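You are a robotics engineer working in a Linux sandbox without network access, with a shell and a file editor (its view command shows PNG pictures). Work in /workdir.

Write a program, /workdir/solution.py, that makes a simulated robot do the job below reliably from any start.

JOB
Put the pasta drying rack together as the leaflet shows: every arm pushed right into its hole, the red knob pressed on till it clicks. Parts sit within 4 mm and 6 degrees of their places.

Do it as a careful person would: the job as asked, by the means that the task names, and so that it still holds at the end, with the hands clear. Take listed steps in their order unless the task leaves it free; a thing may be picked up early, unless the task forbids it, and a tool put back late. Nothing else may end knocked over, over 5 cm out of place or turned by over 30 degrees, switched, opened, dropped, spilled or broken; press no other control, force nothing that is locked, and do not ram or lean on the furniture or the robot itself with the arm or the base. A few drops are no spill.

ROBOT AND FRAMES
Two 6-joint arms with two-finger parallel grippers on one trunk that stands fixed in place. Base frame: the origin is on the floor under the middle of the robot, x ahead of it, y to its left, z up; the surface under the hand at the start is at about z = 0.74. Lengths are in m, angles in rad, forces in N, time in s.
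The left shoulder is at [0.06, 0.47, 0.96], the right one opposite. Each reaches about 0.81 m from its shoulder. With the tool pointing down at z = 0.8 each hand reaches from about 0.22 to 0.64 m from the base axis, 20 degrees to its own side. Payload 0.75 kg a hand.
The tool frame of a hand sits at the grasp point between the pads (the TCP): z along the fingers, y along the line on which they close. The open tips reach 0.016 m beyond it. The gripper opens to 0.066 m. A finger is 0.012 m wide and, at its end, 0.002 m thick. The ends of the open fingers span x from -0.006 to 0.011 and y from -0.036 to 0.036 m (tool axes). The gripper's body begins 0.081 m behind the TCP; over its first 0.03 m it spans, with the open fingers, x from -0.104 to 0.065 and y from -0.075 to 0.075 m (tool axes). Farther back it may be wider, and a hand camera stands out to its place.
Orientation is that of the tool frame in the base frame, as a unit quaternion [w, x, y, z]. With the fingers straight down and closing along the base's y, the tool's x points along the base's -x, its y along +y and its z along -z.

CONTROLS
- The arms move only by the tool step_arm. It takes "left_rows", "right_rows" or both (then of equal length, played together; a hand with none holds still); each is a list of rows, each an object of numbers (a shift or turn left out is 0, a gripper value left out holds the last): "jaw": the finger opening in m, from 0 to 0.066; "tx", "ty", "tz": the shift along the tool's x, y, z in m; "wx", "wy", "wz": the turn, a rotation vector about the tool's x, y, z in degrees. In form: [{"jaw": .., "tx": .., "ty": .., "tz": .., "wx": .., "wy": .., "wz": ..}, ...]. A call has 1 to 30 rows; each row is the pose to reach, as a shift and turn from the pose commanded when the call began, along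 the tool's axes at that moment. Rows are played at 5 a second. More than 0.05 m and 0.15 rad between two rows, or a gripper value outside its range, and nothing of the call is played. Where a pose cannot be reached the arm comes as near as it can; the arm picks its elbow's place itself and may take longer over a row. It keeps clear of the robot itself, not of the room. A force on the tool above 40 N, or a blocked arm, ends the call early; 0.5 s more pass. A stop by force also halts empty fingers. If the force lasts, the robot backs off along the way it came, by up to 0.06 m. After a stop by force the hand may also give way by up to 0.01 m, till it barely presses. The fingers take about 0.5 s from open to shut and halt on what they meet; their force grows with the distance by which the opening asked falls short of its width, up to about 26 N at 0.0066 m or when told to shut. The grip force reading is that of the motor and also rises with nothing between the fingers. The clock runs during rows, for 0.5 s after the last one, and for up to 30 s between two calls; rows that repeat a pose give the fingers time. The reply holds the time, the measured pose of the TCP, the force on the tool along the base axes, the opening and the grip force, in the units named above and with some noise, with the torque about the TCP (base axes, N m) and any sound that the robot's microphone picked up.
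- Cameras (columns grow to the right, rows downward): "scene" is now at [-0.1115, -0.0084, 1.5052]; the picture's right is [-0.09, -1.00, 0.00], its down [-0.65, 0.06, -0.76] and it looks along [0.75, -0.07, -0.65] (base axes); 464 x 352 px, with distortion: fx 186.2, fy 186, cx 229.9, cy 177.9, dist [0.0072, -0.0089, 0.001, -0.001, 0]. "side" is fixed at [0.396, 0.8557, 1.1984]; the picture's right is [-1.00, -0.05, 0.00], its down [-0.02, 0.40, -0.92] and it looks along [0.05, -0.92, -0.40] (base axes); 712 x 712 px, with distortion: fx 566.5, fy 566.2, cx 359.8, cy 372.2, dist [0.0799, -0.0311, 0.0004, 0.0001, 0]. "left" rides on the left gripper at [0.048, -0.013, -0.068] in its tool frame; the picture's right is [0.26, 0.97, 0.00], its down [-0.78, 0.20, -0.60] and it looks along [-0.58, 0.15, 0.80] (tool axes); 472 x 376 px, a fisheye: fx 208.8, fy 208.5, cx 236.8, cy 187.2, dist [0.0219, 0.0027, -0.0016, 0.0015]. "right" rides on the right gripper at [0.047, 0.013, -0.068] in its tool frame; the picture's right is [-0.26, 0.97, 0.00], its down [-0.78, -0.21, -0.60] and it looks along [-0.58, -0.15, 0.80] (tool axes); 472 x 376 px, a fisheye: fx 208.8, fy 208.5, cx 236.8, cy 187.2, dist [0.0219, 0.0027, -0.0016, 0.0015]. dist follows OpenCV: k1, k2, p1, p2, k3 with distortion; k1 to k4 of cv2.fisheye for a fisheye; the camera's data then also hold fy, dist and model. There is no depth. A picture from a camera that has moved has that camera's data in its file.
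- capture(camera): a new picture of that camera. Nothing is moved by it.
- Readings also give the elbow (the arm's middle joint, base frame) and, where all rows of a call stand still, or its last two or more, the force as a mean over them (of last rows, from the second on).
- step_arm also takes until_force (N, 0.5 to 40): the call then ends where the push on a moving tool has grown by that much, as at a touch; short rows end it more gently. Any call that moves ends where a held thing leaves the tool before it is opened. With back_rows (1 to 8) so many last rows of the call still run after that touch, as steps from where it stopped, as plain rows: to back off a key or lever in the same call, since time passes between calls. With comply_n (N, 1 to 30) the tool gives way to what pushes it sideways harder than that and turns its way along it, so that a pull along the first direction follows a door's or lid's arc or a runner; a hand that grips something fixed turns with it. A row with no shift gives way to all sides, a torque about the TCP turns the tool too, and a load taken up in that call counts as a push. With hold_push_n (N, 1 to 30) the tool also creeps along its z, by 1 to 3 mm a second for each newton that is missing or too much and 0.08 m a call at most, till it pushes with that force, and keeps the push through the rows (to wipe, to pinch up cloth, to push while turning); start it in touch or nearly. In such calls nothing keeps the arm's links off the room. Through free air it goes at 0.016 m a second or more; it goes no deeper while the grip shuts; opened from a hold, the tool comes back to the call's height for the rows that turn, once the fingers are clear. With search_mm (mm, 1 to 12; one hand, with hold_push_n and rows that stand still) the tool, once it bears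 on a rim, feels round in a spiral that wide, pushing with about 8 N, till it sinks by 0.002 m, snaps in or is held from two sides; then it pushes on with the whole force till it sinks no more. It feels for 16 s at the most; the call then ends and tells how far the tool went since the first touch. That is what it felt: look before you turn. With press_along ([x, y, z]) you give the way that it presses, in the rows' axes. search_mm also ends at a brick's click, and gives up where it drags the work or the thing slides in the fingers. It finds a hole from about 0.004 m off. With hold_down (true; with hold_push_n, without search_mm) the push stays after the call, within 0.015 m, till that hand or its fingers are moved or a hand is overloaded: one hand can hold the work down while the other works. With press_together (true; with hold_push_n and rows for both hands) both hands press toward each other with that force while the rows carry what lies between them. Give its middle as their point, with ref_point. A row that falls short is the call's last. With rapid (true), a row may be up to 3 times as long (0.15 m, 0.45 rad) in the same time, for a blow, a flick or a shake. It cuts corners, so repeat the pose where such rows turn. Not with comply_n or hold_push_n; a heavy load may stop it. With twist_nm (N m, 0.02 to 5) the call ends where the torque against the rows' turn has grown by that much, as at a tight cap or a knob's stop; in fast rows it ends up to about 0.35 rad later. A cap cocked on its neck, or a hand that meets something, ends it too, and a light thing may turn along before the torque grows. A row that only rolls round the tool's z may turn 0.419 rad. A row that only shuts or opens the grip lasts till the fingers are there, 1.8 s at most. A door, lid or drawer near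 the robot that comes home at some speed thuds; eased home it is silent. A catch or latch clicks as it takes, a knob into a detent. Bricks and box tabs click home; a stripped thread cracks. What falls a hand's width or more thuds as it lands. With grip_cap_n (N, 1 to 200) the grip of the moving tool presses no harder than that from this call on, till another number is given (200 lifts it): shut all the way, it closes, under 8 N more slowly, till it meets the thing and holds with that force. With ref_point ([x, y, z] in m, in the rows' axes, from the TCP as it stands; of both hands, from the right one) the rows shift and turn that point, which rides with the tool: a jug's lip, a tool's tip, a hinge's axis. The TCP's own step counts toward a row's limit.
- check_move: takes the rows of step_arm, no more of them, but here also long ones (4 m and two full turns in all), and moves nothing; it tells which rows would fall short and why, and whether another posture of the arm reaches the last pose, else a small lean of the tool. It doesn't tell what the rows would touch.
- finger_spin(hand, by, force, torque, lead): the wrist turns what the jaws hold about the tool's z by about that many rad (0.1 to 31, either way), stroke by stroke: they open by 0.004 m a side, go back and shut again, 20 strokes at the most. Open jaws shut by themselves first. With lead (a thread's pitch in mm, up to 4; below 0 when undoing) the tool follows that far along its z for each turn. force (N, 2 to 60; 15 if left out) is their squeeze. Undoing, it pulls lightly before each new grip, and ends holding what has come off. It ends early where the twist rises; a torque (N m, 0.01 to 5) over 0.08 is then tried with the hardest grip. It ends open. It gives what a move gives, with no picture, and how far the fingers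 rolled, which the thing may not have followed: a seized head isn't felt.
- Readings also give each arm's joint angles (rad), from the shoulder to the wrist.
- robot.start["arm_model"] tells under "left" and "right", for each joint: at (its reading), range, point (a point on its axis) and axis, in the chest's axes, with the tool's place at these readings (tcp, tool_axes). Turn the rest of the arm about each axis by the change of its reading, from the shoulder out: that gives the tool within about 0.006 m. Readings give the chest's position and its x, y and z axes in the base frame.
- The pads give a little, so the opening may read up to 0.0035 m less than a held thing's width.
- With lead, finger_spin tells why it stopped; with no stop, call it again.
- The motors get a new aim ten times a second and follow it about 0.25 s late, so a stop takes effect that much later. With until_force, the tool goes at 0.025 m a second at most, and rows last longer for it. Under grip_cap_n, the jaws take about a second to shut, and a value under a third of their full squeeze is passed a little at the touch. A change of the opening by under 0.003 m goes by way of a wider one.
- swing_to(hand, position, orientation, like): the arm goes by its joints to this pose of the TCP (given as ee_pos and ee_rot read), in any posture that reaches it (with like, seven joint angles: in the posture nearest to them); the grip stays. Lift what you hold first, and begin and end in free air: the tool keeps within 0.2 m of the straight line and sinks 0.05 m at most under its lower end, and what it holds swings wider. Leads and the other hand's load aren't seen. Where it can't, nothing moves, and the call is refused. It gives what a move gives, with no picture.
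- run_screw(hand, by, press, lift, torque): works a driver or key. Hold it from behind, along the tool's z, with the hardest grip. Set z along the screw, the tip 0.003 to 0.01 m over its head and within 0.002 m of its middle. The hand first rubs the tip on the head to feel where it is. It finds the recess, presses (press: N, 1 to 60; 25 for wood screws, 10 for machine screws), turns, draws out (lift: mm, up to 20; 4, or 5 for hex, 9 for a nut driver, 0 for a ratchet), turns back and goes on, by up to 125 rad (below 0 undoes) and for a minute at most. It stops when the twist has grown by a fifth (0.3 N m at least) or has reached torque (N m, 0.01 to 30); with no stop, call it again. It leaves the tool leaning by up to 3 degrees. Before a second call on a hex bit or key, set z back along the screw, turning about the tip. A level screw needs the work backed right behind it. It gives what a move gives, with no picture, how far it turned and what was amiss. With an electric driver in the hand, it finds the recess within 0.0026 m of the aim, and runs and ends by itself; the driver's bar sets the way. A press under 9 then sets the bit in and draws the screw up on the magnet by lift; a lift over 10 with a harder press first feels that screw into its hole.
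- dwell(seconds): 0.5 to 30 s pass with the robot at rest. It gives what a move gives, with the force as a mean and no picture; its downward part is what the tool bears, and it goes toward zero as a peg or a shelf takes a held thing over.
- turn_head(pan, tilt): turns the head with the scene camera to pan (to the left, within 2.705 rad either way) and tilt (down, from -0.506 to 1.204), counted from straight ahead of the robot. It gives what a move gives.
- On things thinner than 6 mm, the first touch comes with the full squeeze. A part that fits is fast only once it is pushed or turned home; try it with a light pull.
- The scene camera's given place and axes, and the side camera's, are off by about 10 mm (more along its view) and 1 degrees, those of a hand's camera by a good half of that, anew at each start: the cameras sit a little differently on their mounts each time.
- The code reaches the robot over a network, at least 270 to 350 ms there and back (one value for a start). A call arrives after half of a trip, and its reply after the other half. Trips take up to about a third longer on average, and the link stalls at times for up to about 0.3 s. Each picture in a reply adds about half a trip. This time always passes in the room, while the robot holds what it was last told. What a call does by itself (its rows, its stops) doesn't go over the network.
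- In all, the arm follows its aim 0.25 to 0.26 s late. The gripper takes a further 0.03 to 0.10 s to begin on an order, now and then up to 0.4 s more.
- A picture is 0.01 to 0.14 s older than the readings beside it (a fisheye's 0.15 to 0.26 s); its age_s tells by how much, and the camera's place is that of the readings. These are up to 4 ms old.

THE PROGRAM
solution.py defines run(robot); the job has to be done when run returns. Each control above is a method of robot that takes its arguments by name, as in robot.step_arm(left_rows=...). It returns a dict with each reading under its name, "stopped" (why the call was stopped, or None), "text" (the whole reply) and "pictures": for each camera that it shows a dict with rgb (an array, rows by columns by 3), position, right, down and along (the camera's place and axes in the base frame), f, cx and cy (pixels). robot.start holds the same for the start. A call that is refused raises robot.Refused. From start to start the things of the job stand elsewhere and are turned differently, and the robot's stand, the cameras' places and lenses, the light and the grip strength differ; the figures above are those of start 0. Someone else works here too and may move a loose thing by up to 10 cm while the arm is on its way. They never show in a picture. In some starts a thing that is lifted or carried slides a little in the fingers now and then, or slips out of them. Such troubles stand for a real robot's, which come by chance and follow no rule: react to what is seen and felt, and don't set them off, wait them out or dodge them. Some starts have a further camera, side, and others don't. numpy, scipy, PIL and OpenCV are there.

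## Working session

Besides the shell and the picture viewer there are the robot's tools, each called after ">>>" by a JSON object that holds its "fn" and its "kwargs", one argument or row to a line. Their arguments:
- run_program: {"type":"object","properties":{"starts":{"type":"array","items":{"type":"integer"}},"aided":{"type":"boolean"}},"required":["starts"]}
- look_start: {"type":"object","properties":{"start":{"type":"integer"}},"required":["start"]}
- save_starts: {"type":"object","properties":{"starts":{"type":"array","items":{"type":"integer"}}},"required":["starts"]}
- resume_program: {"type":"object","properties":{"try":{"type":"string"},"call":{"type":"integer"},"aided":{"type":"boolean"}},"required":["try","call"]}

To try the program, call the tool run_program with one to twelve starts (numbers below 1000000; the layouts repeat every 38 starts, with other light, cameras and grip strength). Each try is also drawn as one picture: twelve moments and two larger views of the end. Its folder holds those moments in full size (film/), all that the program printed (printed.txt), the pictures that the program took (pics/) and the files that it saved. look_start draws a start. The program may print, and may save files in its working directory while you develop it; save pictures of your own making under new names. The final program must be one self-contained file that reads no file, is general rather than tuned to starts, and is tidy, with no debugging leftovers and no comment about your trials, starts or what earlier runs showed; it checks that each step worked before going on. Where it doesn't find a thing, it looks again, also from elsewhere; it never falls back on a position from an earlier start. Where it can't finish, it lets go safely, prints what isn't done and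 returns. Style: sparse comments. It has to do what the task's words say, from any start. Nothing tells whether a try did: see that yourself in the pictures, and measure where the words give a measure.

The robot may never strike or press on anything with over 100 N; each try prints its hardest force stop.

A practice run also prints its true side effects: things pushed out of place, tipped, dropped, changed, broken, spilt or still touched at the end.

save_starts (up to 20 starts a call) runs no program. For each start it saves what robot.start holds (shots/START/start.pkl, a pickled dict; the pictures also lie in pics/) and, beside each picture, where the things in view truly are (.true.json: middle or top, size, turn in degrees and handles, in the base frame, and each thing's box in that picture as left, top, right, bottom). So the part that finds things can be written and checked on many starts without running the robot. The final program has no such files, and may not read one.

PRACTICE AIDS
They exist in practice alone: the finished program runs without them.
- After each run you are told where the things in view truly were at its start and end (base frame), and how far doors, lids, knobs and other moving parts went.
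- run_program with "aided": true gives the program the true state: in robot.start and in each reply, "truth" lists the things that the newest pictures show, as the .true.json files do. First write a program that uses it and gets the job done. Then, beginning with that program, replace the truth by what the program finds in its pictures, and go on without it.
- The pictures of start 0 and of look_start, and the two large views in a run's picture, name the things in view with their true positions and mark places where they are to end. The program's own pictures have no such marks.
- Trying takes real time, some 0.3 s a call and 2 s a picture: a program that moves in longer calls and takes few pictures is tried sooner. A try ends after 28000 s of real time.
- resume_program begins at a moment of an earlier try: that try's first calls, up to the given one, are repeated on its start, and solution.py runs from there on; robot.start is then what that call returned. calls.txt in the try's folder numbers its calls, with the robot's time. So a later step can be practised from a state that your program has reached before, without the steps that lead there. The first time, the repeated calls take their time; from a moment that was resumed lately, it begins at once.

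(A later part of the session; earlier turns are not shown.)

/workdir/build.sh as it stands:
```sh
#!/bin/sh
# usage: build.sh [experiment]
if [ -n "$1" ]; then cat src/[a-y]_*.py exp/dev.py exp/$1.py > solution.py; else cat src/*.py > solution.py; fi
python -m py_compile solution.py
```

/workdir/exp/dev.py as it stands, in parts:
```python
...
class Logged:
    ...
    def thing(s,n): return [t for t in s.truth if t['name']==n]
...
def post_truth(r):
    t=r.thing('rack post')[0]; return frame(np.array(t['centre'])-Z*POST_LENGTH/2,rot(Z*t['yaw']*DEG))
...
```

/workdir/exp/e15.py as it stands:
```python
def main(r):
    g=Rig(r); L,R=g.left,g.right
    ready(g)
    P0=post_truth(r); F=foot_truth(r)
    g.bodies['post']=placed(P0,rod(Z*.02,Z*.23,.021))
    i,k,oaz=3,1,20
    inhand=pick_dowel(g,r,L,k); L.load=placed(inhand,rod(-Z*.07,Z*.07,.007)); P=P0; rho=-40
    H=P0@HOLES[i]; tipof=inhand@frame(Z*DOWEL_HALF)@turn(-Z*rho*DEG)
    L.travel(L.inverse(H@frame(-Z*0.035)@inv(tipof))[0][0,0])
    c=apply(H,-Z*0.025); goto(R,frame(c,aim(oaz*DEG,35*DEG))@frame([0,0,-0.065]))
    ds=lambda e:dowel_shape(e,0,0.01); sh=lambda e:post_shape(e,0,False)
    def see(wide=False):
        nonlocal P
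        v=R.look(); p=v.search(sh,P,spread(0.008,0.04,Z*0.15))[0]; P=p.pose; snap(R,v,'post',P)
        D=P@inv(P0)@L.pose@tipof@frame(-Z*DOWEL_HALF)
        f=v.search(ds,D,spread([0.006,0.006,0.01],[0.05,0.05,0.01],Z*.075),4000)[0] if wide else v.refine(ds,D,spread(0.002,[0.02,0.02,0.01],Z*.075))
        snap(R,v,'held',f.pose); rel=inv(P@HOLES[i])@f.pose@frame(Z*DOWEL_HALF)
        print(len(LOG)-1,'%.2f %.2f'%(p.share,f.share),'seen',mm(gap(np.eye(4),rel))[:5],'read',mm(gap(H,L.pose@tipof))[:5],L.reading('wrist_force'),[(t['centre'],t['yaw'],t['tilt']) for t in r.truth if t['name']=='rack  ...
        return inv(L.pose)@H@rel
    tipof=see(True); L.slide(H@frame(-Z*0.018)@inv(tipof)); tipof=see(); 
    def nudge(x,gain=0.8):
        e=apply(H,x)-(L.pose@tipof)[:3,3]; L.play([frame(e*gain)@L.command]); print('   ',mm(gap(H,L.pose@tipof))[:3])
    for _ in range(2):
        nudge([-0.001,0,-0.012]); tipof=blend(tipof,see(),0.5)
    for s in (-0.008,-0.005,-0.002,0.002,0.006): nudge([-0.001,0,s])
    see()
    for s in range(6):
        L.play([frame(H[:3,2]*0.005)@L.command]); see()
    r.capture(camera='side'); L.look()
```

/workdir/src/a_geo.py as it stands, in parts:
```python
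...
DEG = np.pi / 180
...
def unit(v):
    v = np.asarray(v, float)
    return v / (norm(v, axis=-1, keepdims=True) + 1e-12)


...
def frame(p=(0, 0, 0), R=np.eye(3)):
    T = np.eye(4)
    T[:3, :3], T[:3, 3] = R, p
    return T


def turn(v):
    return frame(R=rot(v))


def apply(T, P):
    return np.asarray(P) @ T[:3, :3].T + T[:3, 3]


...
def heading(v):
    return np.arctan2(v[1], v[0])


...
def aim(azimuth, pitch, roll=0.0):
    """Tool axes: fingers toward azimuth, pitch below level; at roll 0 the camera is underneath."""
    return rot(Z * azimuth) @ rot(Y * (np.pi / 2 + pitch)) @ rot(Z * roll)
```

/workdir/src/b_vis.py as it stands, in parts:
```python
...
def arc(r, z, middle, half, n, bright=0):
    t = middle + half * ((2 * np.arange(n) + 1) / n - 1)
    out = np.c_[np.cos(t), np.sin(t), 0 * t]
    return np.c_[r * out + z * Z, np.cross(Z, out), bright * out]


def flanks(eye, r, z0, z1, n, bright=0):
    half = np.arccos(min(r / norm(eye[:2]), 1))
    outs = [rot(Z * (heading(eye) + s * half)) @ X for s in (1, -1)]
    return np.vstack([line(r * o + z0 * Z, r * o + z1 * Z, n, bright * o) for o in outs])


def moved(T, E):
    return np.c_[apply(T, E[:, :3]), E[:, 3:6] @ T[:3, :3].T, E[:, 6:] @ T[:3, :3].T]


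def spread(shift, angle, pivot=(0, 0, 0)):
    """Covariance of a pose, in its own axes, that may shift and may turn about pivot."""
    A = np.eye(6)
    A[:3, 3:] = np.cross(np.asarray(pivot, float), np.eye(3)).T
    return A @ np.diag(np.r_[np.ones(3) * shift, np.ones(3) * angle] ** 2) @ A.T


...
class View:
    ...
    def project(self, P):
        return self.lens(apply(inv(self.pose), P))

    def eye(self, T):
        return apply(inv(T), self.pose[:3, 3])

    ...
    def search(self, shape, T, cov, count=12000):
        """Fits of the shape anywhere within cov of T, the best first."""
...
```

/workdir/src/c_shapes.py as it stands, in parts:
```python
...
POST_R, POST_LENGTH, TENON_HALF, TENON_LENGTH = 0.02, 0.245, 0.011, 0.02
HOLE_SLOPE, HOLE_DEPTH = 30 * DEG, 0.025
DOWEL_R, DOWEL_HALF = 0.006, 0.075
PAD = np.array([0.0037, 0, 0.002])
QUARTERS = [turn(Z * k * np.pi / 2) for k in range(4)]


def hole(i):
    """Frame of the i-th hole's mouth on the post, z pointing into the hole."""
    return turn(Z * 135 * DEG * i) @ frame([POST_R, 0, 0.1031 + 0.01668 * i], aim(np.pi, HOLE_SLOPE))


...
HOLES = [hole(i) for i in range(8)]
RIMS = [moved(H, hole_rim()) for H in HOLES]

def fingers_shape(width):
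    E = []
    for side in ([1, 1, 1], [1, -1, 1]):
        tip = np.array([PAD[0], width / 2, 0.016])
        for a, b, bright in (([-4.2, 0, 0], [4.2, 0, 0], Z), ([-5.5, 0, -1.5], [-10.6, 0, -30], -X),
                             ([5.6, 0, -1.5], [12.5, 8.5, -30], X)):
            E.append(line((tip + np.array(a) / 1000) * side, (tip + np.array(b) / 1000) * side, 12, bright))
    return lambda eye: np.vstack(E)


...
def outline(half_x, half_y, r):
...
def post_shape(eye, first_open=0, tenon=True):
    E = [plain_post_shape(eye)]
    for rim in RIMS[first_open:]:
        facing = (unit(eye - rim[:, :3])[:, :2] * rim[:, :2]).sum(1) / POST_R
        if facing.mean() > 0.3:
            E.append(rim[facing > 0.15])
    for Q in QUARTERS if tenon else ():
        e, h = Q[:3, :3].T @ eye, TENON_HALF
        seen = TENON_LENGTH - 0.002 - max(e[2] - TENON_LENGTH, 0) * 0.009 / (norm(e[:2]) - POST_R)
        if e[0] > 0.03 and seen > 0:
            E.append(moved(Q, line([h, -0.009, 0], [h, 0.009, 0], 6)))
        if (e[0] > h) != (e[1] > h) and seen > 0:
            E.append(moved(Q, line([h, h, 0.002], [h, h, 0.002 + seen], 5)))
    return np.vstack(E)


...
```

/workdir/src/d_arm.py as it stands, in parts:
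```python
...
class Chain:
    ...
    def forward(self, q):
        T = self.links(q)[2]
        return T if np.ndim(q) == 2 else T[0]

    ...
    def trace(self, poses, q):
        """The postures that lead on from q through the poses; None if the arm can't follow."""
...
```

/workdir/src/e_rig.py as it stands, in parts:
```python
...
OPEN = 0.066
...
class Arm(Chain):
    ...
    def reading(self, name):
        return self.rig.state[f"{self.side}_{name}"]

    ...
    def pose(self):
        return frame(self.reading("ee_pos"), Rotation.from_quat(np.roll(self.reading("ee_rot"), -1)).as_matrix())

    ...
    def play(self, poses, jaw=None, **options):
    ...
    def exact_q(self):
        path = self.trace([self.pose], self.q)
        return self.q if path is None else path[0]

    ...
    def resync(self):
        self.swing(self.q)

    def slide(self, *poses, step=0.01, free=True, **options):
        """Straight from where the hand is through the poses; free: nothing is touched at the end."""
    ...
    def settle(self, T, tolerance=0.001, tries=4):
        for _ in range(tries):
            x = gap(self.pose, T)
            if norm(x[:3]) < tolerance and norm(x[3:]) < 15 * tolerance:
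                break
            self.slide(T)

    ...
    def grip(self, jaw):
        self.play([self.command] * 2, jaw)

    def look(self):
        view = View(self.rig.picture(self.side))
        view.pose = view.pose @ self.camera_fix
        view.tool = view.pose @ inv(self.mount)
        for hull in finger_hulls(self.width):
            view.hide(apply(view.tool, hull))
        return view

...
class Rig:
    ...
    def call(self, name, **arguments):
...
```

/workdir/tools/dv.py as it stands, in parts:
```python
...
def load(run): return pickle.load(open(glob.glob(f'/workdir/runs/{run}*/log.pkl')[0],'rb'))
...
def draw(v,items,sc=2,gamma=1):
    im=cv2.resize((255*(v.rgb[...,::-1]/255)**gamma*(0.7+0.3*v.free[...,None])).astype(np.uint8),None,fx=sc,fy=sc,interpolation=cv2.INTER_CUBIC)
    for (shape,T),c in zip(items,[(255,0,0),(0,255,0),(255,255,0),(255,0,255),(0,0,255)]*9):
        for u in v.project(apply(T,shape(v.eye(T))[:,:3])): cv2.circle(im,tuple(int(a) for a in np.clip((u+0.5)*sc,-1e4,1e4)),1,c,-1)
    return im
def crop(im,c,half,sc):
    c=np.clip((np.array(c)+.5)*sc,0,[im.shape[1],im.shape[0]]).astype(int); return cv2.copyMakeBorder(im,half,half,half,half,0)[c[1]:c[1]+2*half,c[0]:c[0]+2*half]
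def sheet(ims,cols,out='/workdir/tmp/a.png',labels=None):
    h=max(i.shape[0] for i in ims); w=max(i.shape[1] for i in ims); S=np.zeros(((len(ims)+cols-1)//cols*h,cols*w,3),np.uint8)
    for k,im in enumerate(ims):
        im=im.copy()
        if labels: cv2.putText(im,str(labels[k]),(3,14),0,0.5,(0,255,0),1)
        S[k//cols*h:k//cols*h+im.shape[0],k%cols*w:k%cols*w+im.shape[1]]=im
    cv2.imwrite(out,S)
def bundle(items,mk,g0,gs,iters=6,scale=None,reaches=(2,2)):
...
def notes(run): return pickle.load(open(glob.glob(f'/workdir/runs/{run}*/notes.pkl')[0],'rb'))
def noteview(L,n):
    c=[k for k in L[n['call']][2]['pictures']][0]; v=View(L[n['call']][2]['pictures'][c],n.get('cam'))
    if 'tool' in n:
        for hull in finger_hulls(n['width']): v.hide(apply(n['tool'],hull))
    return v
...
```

View /workdir/tmp/a.png

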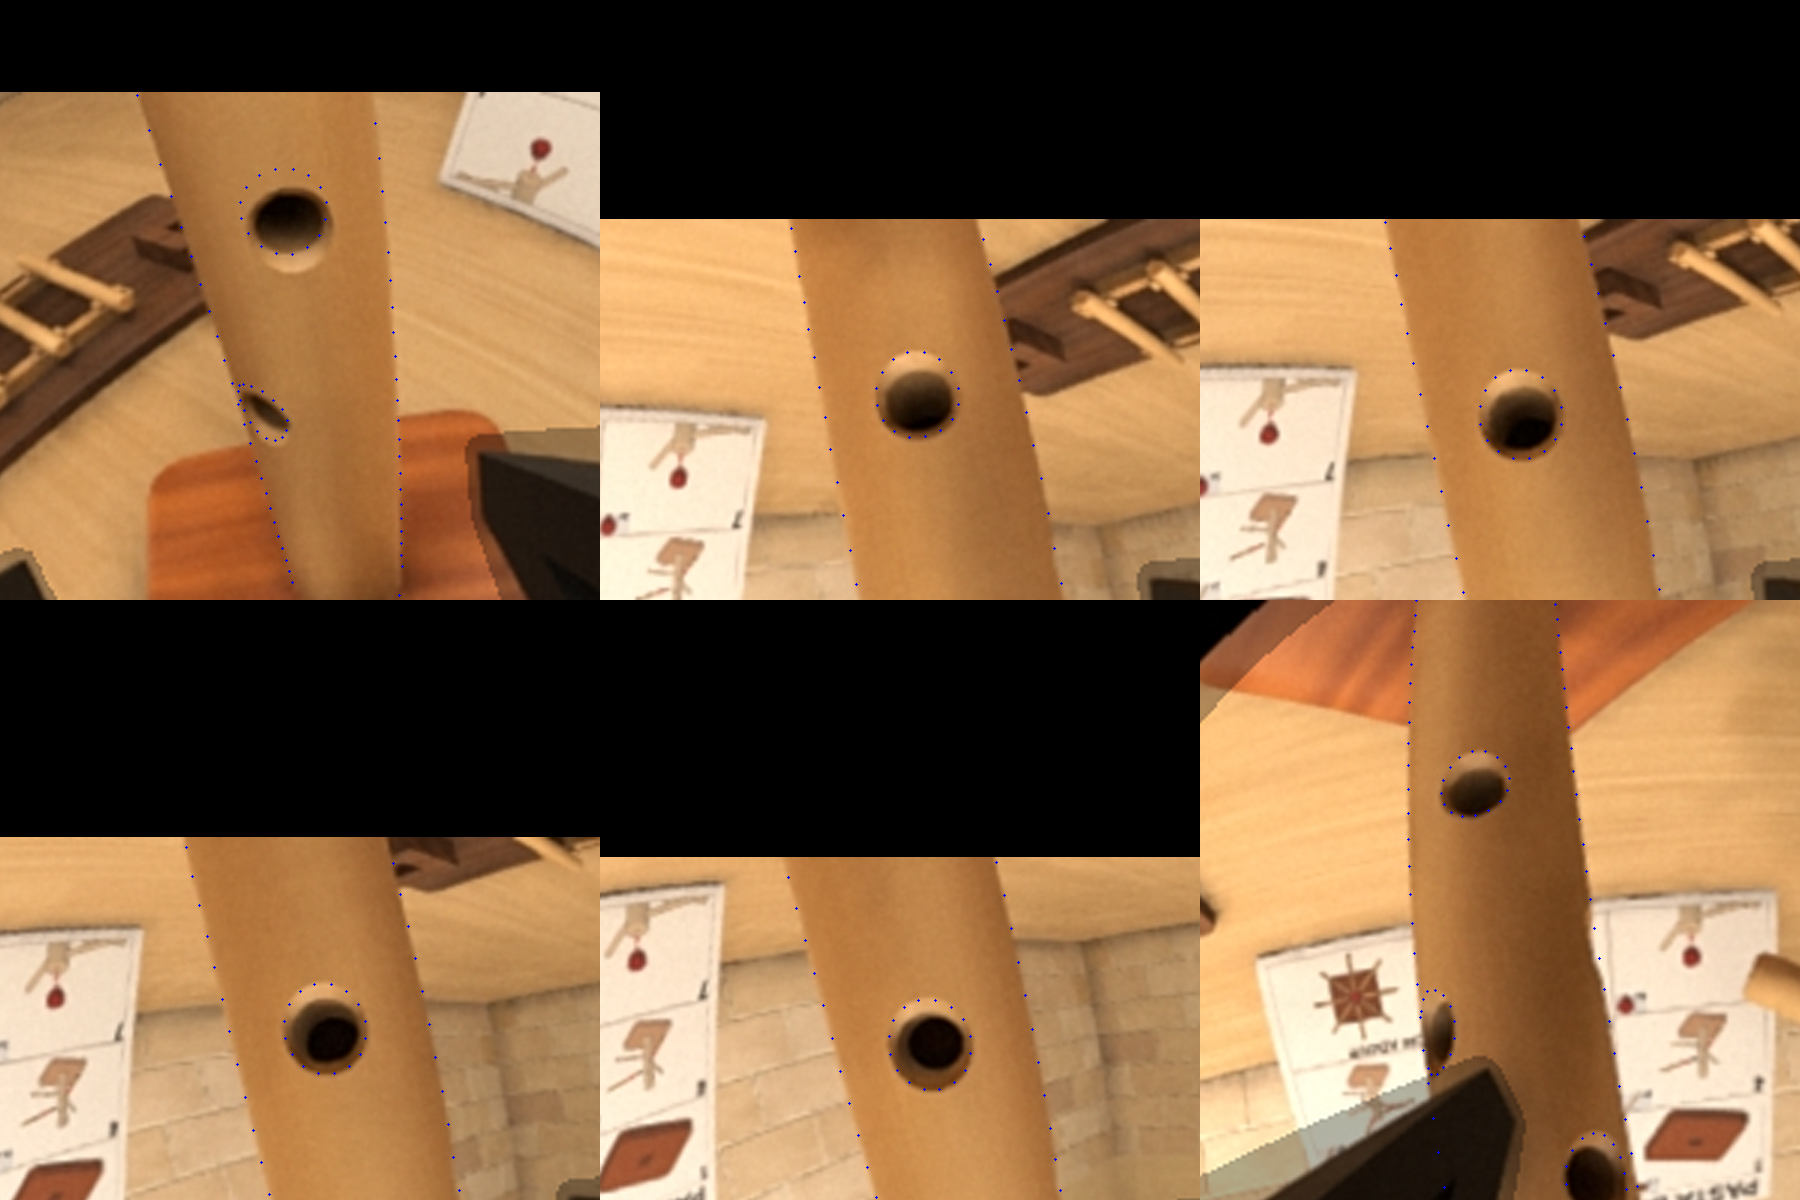

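```bash
cd /workdir && cat > tmp/b1.py <<'E'
exec(open('/workdir/tools/dv.py').read())
t=(np.arange(16)+0.5)*np.pi/8; out=np.c_[0*t,np.cos(t),np.sin(t)]; tan=np.cross(X,out)
def mk(g,arg):
    z0,dz,rm,rb,c,R,sh,ft,fh,fr,fl,fb,cz=g
    r=rm+0*t
    for _ in range(8): r=rm-(R-np.sqrt(R*R-(r*out[:,1])**2))*(rm-rb)/c
    P=out*r[:,None]; P[:,0]=np.sqrt(R*R-P[:,1]**2)
    rim=np.c_[P,unit(np.roll(P,-1,0)-np.roll(P,1,0)),out*(out[:,2:]>0)]; bore=np.c_[out*rb+X*(R-c),tan,out]
    def shape(eye):
        near=heading(eye); E=[flanks(eye,R,0.026,0.24,30),arc(R,sh,near,1.2,12)]
        E.append(arc(R-0.0005,0.245,near+np.pi,1.2,12) if eye[2]>0.255 else arc(R,0.2445,near,1.2,12))
        for i in range(8):
            T=turn(Z*135*DEG*i)@frame(Z*(z0+dz*i)); e=unit(apply(inv(T),eye)-X*0.02)
            if e[0]>0.35:
                inner=e[0]-out@e>0.15
                E+=[moved(T,bore[inner]),moved(T,rim[(~inner|(np.abs(out[:,2])>0.7))&(e[0]+0.36*out[:,1]*e[1]>0.15)])]
        if arg:
            O=outline(fh,fh,fr); facing=(unit(eye-O[:,:3])*O[:,6:]).sum(1); O[:,2]=ft-cz
            far=O[facing<-0.05].copy(); far[:,2]=ft-fb; d=far[:,:2]-eye[:2]; far=far[np.abs(d[:,0]*eye[1]-d[:,1]*eye[0])/norm(d,axis=1)>0.025]
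            low=O[facing>0.1].copy(); low[:,2]=fl; cr=O[facing>0.3].copy(); cr[:,6:]*=-1
            E+=[far,low,cr]
        return np.vstack(E)
    return shape
items=[]
for run in ('028','024','022','014','016','025'):
    L=load(run); N=notes(run)
    ns=[n for n in N if n['tag']=='post']
    if run in('024','022','025'): ns=[n for n in ns if 'right' in L[n['call']][2]['pictures']][:(2 if run!='025' else 6)]
    if run=='014': ns=ns[:3]+ns[-1:]
    if run=='016': ns=ns[:3]
    for n in ns[:8]:
        v=noteview(L,n); foot=run!='014' or n is ns[-1]
        g0=np.array([0.104,0.01672,0.0084,0.0063,0.002,0.02,0.0215,0.0215,0.08,0.02,-0.004,0.001,0.001])
        T=v.search(mk(g0,foot),n['T'],spread(0.004,0.02,Z*.15),4000)[0].pose
        items.append([v,T,spread(0.005,0.03,Z*.15),T,foot])
print(len(items))
g=bundle(items,mk,g0,[0.003,0.0005,0.001,0.001,0.001,0.0003,0.003,0.00001,0.001,0.003,0.003,0.003,0.003],7,reaches=(3,2))
ims=[crop(draw(I[0],[(mk(g,I[4]),I[1])],2),I[0].project(apply(I[1],Z*.1)),240,2) for I in items[::2]]
sheet(ims,4)
E
python tmp/b1.py
```

```text
22
0 share 0.680 [104.44  16.67   8.34   6.12   2.6   19.96  20.77  21.5   80.11  20.43  -4.12   1.79   0.65]
1 share 0.768 [104.73  16.63   8.36   6.02   2.93  19.95  20.44  21.5   80.19  20.83  -3.62   2.28   0.63]
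2 share 0.810 [104.86  16.62   8.39   5.99   3.    19.95  20.2   21.5   80.24  20.92  -3.08   2.58   0.75]
3 share 0.815 [104.9   16.61   8.41   5.98   3.02  19.95  20.15  21.5   80.19  20.79  -3.13   2.63   0.85]
4 share 0.816 [104.91  16.61   8.42   5.98   3.02  19.95  20.13  21.5   80.17  20.78  -3.18   2.64   0.87]
5 share 0.815 [104.91  16.61   8.43   5.98   3.02  19.95  20.14  21.5   80.16  20.8   -3.18   2.63   0.89]
6 share 0.815 [104.91  16.61   8.43   5.98   3.02  19.96  20.15  21.5   80.16  20.81  -3.18   2.63   0.9 ]
sd [0.21 0.02 0.02 0.01 0.02 0.03 0.33 0.   0.15 0.28 0.41 0.34 0.37]
```

View /workdir/tmp/a.png

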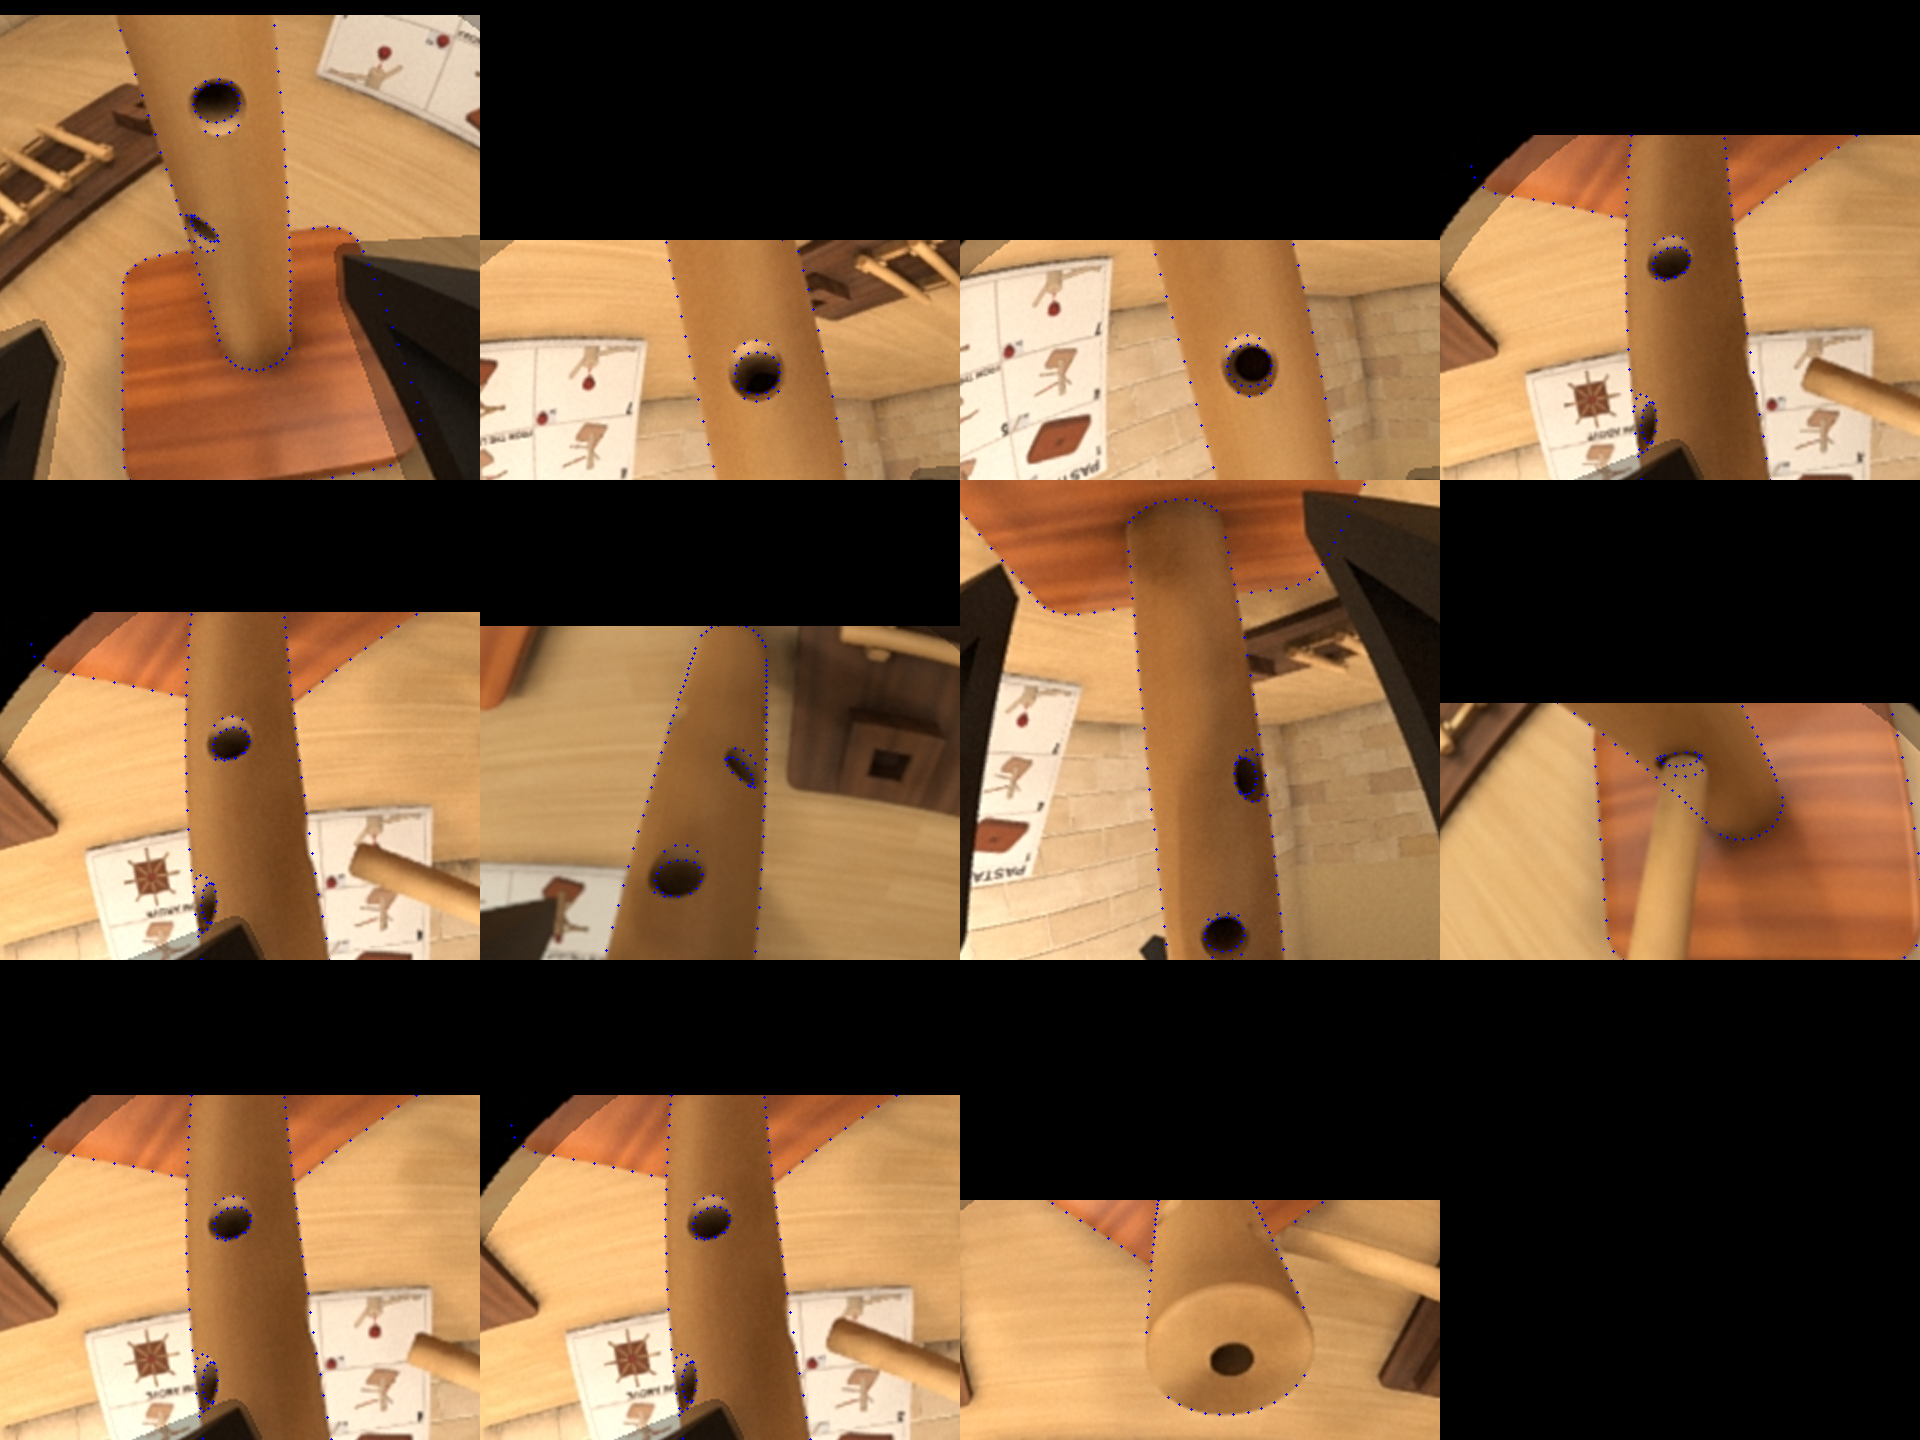

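```bash
cd /workdir && python - <<'E'
s=open('src/c_shapes.py').read()
a=s.index("def hole(i)"); b=s.index("def fingers_shape")
s=s[:a]+'''HOLES = [turn(Z * 135 * DEG * i) @ frame([POST_R, 0, 0.1049 + 0.01662 * i], aim(np.pi, 0)) for i in range(8)]
BORE = arc(0.006, 0.003, 0, np.pi, 16, 1)


def countersink():
    out, depth = BORE[:, 6:], np.zeros(len(BORE))
    for _ in range(8):
        P = out * (0.0084 - 0.8 * depth)[:, None] + np.outer(depth, Z)
        depth = POST_R - np.sqrt(POST_R ** 2 - P[:, 1] ** 2)
    return np.c_[P, unit(np.roll(P, -1, 0) - np.roll(P, 1, 0)), out * (out[:, :1] < 0)]


RIM = countersink()


'''+s[b:]
s=s.replace("HOLE_SLOPE, HOLE_DEPTH = 30 * DEG, 0.025","HOLE_DEPTH = 0.03").replace("np.pi / 2) for k in range(4)]\n\n\nHOLES","np.pi / 2) for k in range(4)]\nHOLES")
a=s.index("    for rim in RIMS"); b=s.index("    for Q in QUARTERS if tenon")
s=s[:a]+'''    for H in HOLES[first_open:]:
        e = unit(apply(inv(H), eye))
        if e[2] < -0.35:
            bore = -e[2] - BORE[:, 6:] @ e > 0.15
            rim = (~bore | (np.abs(BORE[:, 6]) > 0.7)) & (RIM[:, 1] / POST_R * e[1] - e[2] > 0.15)
            E.append(moved(H, np.vstack([BORE[bore], RIM[rim]])))
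'''+s[b:]
open('src/c_shapes.py','w').write(s)
s=open('exp/e15.py').read()
s=s.replace("rho=-40","rho=0").replace("[-0.001,0,","[0,0,").replace("for s in range(6):","for s in range(7):")
s=s.replace("    r.capture(camera='side'); L.look()","""    r.capture(camera='side'); L.look(); L.slide(L.pose,free=False); L.grip(0.03); L.slide(L.pose@frame(-Z*0.05)); L.look(); see()""")
s=s.replace("(t['centre'],t['yaw'],t['tilt']) for t in r.truth if t['name']=='rack foot' or t['name']=='drying arm' and t['centre'][2]>.8","(t['centre'],t['yaw']) for t in r.truth if t['name']=='rack post' or t['name']=='drying arm' and t['centre'][2]>.8")
open('exp/e15.py','w').write(s)
E
./build.sh e15
```

```text
(no output)
```

>>> {"fn": "resume_program", "kwargs": {
  "try": "014_start30",
  "call": 49,
  "aided": true
}}

```text
start 30: the program ran to its end; ended at 137 s after 56 calls; force stops 0; side effects: none; picture: runs/029_start30/film.png
truly, at the start (base frame, m): rack foot middle [0.433, 0.023, 0.753], turned -39.0 degrees; rack post middle [0.514, 0.197, 0.862], turned 94.0 degrees; drying arm middle [0.349, 0.33, 0.77], turned -90.0 degrees; drying arm middle [0.375, -0.248, 0.77], turned -97.0 degrees; drying arm middle [0.397, 0.33, 0.77], turned -90.0 degrees; drying arm middle [0.423, -0.253, 0.77], turned -97.0 degrees; drying arm middle [0.445, 0.33, 0.77], turned -90.0 degrees; drying arm middle [0.471, -0.259, 0.77], turned -97.0 degrees; drying arm middle [0.493, 0.33, 0.77], turned -90.0 degrees; drying arm middle [0.518, -0.264, 0.77], turned -97.0 degrees; top knob middle [0.623, -0.289, 0.773], turned 30.0 degrees; drying board middle [0.475, 0.33, 0.756], turned -90.0 degrees; drying board middle [0.498, -0.262, 0.754], turned -97.0 degrees
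truly, at the end (base frame, m): rack foot middle [0.435, 0.019, 0.753], turned -38.0 degrees; rack post middle [0.435, 0.019, 0.867], turned 52.0 degrees; drying arm middle [0.348, 0.33, 0.77], turned -90.0 degrees; drying arm middle [0.375, -0.248, 0.77], turned -97.0 degrees; drying arm middle [0.427, 0.085, 0.898], turned -83.0 degrees; drying arm middle [0.423, -0.253, 0.77], turned -97.0 degrees; drying arm middle [0.444, 0.33, 0.77], turned -90.0 degrees; drying arm middle [0.471, -0.259, 0.77], turned -97.0 degrees; drying arm middle [0.492, 0.33, 0.77], turned -90.0 degrees; drying arm middle [0.518, -0.264, 0.77], turned -97.0 degrees; top knob middle [0.623, -0.289, 0.773], turned 30.0 degrees; drying board middle [0.474, 0.33, 0.756], turned -90.0 degrees; drying board middle [0.498, -0.262, 0.754], turned -97.0 degrees; pasta rack leaflet middle [0.846, 0.006, 0.873], turned -94.0 degrees
True
True
dowel 0.92 [-0.1  1.3 -2.   0.2  0.6  0.2]
dowel 0.84 [-0.  -0.8  0.5  0.1  0.3 -0.1]
width 0.0104 [-0.1  0.9  0.6  0.  -0.2 -0.1]
23 0.86 0.96 seen [ -4.6   0.9 -32.1  -0.2  -1.3] read [ -2.8   2.2 -33.6   0.   -0.3] [-0.7, 0.2, -3.1] [([0.433, 0.023, 0.867], 52.0), ([0.418, 0.149, 0.902], -83.0)]
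25 0.87 0.95 seen [  0.3   2.5 -18.4  -0.2  -0.6] read [ -0.5   2.2 -18.6  -0.2  -0.5] [-7.4, 4.8, 0.6] [([0.433, 0.023, 0.867], 52.0), ([0.422, 0.135, 0.899], -83.0)]
    [  1.1  -0.7 -13.6]
27 0.85 0.94 seen [  0.7  -1.  -13.9  -0.2  -0.4] read [  1.1  -0.7 -13.6  -0.1  -0.4] [-4.3, 3.7, 0.9] [([0.433, 0.023, 0.867], 52.0), ([0.419, 0.131, 0.899], -83.0)]
    [ -0.3   0.  -12.6]
29 0.86 0.96 seen [ -0.7  -0.1 -12.6  -0.3  -0.5] read [ -0.3   0.  -12.6  -0.2  -0.4] [-7.5, 5.3, 1.9] [([0.433, 0.023, 0.867], 52.0), ([0.42, 0.13, 0.9], -83.0)]
    [-0.5  0.7 -9.5]
    [-0.2 -0.4 -5.6]
    [ 0.8 -0.1 -2.5]
    [0.1 0.5 0.6]
    [0.2 0.8 5. ]
35 0.85 0.93 seen [ 0.5  1.1  1.7 -0.4 -0.2] read [ 0.2  0.8  5.  -0.5 -0.5] [-7.5, 4.5, 1.9] [([0.433, 0.023, 0.867], 52.0), ([0.422, 0.112, 0.899], -83.0)]
37 0.88 0.78 seen [ 0.6  2.   9.3 -1.  -2.7] read [ 0.9  1.2  9.2 -0.5 -0.5] [-8.1, 5.9, 2.5] [([0.433, 0.023, 0.868], 52.0), ([0.422, 0.107, 0.898], -83.0)]
39 0.86 0.76 seen [-0.   0.9 15.6 -0.5 -1. ] read [ 1.   0.2 15.4 -0.4 -0.4] [-7.8, 5.3, 1.7] [([0.433, 0.023, 0.868], 52.0), ([0.424, 0.101, 0.898], -83.0)]
41 0.87 0.65 seen [ 0.2  0.8 21.6 -0.3 -1.1] read [ 1.2  0.1 21.2 -0.2 -0.4] [-7.5, 5.9, 2.1] [([0.433, 0.023, 0.867], 52.0), ([0.424, 0.096, 0.898], -83.0)]
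43 0.84 0.63 seen [ 0.2  1.4 24.3 -0.4 -0.9] read [ 0.6  0.7 25.3 -0.3 -0.4] [-7.6, 5.7, 1.8] [([0.433, 0.023, 0.867], 52.0), ([0.425, 0.092, 0.899], -83.0)]
45 0.85 0.55 seen [ 0.3  1.6 28.9 -0.5 -1. ] read [ 0.8  0.9 30.1 -0.4 -0.4] [-8.3, 6.9, 2.3] [([0.433, 0.022, 0.868], 52.0), ([0.425, 0.087, 0.899], -83.0)]
47 0.88 0.50 seen [ 0.5  3.5 32.6 -0.7 -1.8] read [ 0.1  3.6 32.6 -0.4 -0.4] [-10.0, 8.7, 3.6] [([0.436, 0.02, 0.868], 52.0), ([0.428, 0.085, 0.899], -83.0)]
49 0.86 0.39 seen [ 0.8  4.4 37.2 -0.8 -1.2] read [-0.6  5.1 37.5 -0.4 -0.4] [-8.6, 9.8, 4.6] [([0.437, 0.016, 0.868], 52.0), ([0.43, 0.08, 0.9], -83.0)]
56 0.88 0.40 seen [-35.9   5.    5.   -0.4  -0.8] read [-37.1   5.5   4.7  -0.2  -0.5] [9.7, -6.9, -3.9] [([0.435, 0.019, 0.867], 52.0), ([0.427, 0.085, 0.898], -83.0)]
```

```bash
cd /workdir
cat > exp/e19.py <<'E'
K=np.array([60,265,227,78,50,10.4])
def jac(C,q,p):
    Ts=C.forward(np.vstack([q,q+np.eye(6)*1e-5])); P=Ts[:,:3,:3]@p+Ts[:,:3,3]
    return (P[1:]-P[0]).T/1e-5
def main(r):
    g=Rig(r); L,R=g.left,g.right; L.resync(); R.resync(); r.capture(camera='left')
    def report(tag,cam='left'):
        r.capture(camera=cam); t=[t for t in r.thing('drying arm') if t['centre'][2]>.8][0]; p=r.thing('rack post')[0]; f=r.thing('rack foot')[0]
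        ax=np.array(p['centre'])+(np.array(p['centre'])-f['centre'])*0.27; rad=norm((t['centre']-ax)[:2])
        print(tag,'depth %.1f'%(1000*(0.095-rad)),L.reading('wrist_force'),t['centre'],t['yaw'],p['centre'],p['yaw'],p['tilt'],f['centre'],f['yaw'])
    P=post_truth(r); Rh=aim(20*DEG,60*DEG); top=frame(apply(P,Z*POST_LENGTH),Rh)@frame([-0.009,0,-0.016])
    R.slide(frame(Z*0.05)@R.pose@frame(-Z*0.01)); R.slide(frame(Z*0.03)@top,jaw=0.0); R.slide(frame(Z*0.004)@top)
    g.call('step_arm',right_rows=[{}]*12,hold_push_n=18,hold_down=True,press_along=(R.command[:3,:3].T@-Z).tolist())
    H=P@HOLES[3]; d=H[:3,2]; T0=L.pose; q0=L.exact_q(); off=L.trace([L.command],q0)[0]-q0; tip=apply(inv(T0),H[:3,3])
    for F in (0,4,8,12,16,0,-4,-4):
        L.play([L.forward(q0+off+jac(L,q0,tip).T@(d*F)/K)]); report(F)
    L.play([L.forward(q0+off+jac(L,q0,tip).T@(d*5)/K)]); L.slide(L.pose,free=False); L.grip(0.03); L.slide(L.pose@frame(-Z*0.07)); report('released')
    R.resync(); R.slide(frame(Z*0.04)@R.pose,jaw=OPEN); L.slide(frame([-0.03,0.15,0.05])@L.pose); report('free','right')
    for stroke in range(2):
        P=post_truth(r); G=frame(P[:3,3]+Z*0.232,aim(15*DEG,45*DEG))@frame(-PAD)
        R.slide(frame(Z*0.05)@G); R.slide(G); R.settle(G,0.0015); R.grip(0.045); R.grip(0.0); print('width',R.width); report('gripped','right')
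        C=frame(P[:3,3]); G=R.pose
        R.slide(*[C@turn(Z*a*DEG)@inv(C)@G for a in np.arange(3,76,3)],step=0.01,free=False); report('turned','right')
        R.slide(R.pose,free=False); R.grip(OPEN); R.slide(frame(Z*0.05)@R.pose); report('let go','right')
E
./build.sh e19
```

```text
(no output)
```

>>> {"fn": "resume_program", "kwargs": {
  "try": "029_start30",
  "call": 94,
  "aided": true
}}

```text
start 30: the program ran to its end; ended at 224 s after 58 calls; force stops 0; side effects: none; picture: runs/030_start30/film.png
truly, at the start (base frame, m): rack foot middle [0.433, 0.023, 0.753], turned -39.0 degrees; rack post middle [0.514, 0.197, 0.862], turned 94.0 degrees; drying arm middle [0.349, 0.33, 0.77], turned -90.0 degrees; drying arm middle [0.375, -0.248, 0.77], turned -97.0 degrees; drying arm middle [0.397, 0.33, 0.77], turned -90.0 degrees; drying arm middle [0.423, -0.253, 0.77], turned -97.0 degrees; drying arm middle [0.445, 0.33, 0.77], turned -90.0 degrees; drying arm middle [0.471, -0.259, 0.77], turned -97.0 degrees; drying arm middle [0.493, 0.33, 0.77], turned -90.0 degrees; drying arm middle [0.518, -0.264, 0.77], turned -97.0 degrees; top knob middle [0.623, -0.289, 0.773], turned 30.0 degrees; drying board middle [0.475, 0.33, 0.756], turned -90.0 degrees; drying board middle [0.498, -0.262, 0.754], turned -97.0 degrees
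truly, at the end (base frame, m): rack foot middle [0.438, 0.031, 0.753], turned 99.0 degrees; rack post middle [0.438, 0.031, 0.867], turned -170.0 degrees; drying arm middle [0.348, 0.33, 0.77], turned -90.0 degrees; drying arm middle [0.375, -0.248, 0.77], turned -97.0 degrees; drying arm middle [0.399, -0.024, 0.898], turned 55.0 degrees; drying arm middle [0.423, -0.253, 0.77], turned -97.0 degrees; drying arm middle [0.444, 0.33, 0.77], turned -90.0 degrees; drying arm middle [0.471, -0.259, 0.77], turned -97.0 degrees; drying arm middle [0.492, 0.33, 0.77], turned -90.0 degrees; drying arm middle [0.518, -0.264, 0.77], turned -97.0 degrees; top knob middle [0.623, -0.289, 0.773], turned 30.0 degrees; drying board middle [0.474, 0.33, 0.756], turned -90.0 degrees; drying board middle [0.498, -0.262, 0.754], turned -97.0 degrees
0 depth 28.4 [-0.3, 1.2, -0.2] [0.427, 0.089, 0.899] -83.0 [0.435, 0.023, 0.868] 52.0 1 [0.433, 0.023, 0.753] -38.0
4 depth 28.4 [-2.5, 6.7, -2.2] [0.427, 0.089, 0.899] -82.0 [0.435, 0.023, 0.868] 52.0 1 [0.433, 0.023, 0.753] -38.0
8 depth 29.3 [-5.4, 11.4, -2.5] [0.427, 0.088, 0.9] -82.0 [0.436, 0.023, 0.868] 52.0 1 [0.433, 0.023, 0.753] -38.0
12 depth 29.0 [-3.7, 14.5, -0.2] [0.427, 0.087, 0.901] -81.0 [0.436, 0.022, 0.868] 52.0 2 [0.433, 0.023, 0.753] -38.0
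16 depth 28.8 [1.0, 13.9, -1.5] [0.427, 0.087, 0.901] -81.0 [0.437, 0.022, 0.868] 52.0 2 [0.433, 0.023, 0.753] -38.0
0 depth 29.0 [-3.5, 4.2, 0.8] [0.427, 0.087, 0.901] -81.0 [0.436, 0.022, 0.868] 52.0 2 [0.433, 0.023, 0.753] -38.0
-4 depth 28.6 [2.1, -1.8, 2.0] [0.428, 0.089, 0.9] -83.0 [0.435, 0.023, 0.868] 52.0 1 [0.433, 0.023, 0.753] -38.0
-4 depth 28.8 [2.7, -3.0, 1.5] [0.428, 0.09, 0.9] -83.0 [0.435, 0.024, 0.868] 52.0 1 [0.433, 0.023, 0.753] -38.0
released depth 28.8 [9.7, -6.1, -4.2] [0.428, 0.09, 0.897] -83.0 [0.435, 0.024, 0.868] 52.0 1 [0.433, 0.023, 0.753] -38.0
free depth 29.6 [10.9, -2.5, -2.5] [0.426, 0.088, 0.898] -84.0 [0.433, 0.023, 0.867] 52.0 0 [0.433, 0.023, 0.753] -38.0
width 0.0389
gripped depth 29.5 [6.2, -1.9, -2.1] [0.425, 0.092, 0.896] -84.0 [0.432, 0.026, 0.868] 52.0 2 [0.433, 0.023, 0.753] -38.0
turned depth 28.5 [4.4, -0.2, -2.9] [0.369, 0.043, 0.898] -13.0 [0.434, 0.028, 0.868] 122.0 0 [0.435, 0.029, 0.753] 31.0
let go depth 28.3 [3.3, -0.3, -1.6] [0.37, 0.044, 0.898] -13.0 [0.435, 0.029, 0.867] 122.0 0 [0.435, 0.029, 0.753] 31.0
width 0.0389
gripped depth 28.2 [2.3, -1.3, -0.9] [0.369, 0.048, 0.897] -14.0 [0.434, 0.031, 0.868] 121.0 1 [0.435, 0.029, 0.753] 31.0
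turned depth 28.3 [2.0, -0.3, -0.4] [0.399, -0.024, 0.898] 56.0 [0.437, 0.031, 0.868] -170.0 0 [0.438, 0.031, 0.753] 99.0
let go depth 27.6 [1.2, -1.0, -1.3] [0.399, -0.024, 0.898] 55.0 [0.438, 0.031, 0.867] -170.0 0 [0.438, 0.031, 0.753] 99.0
```

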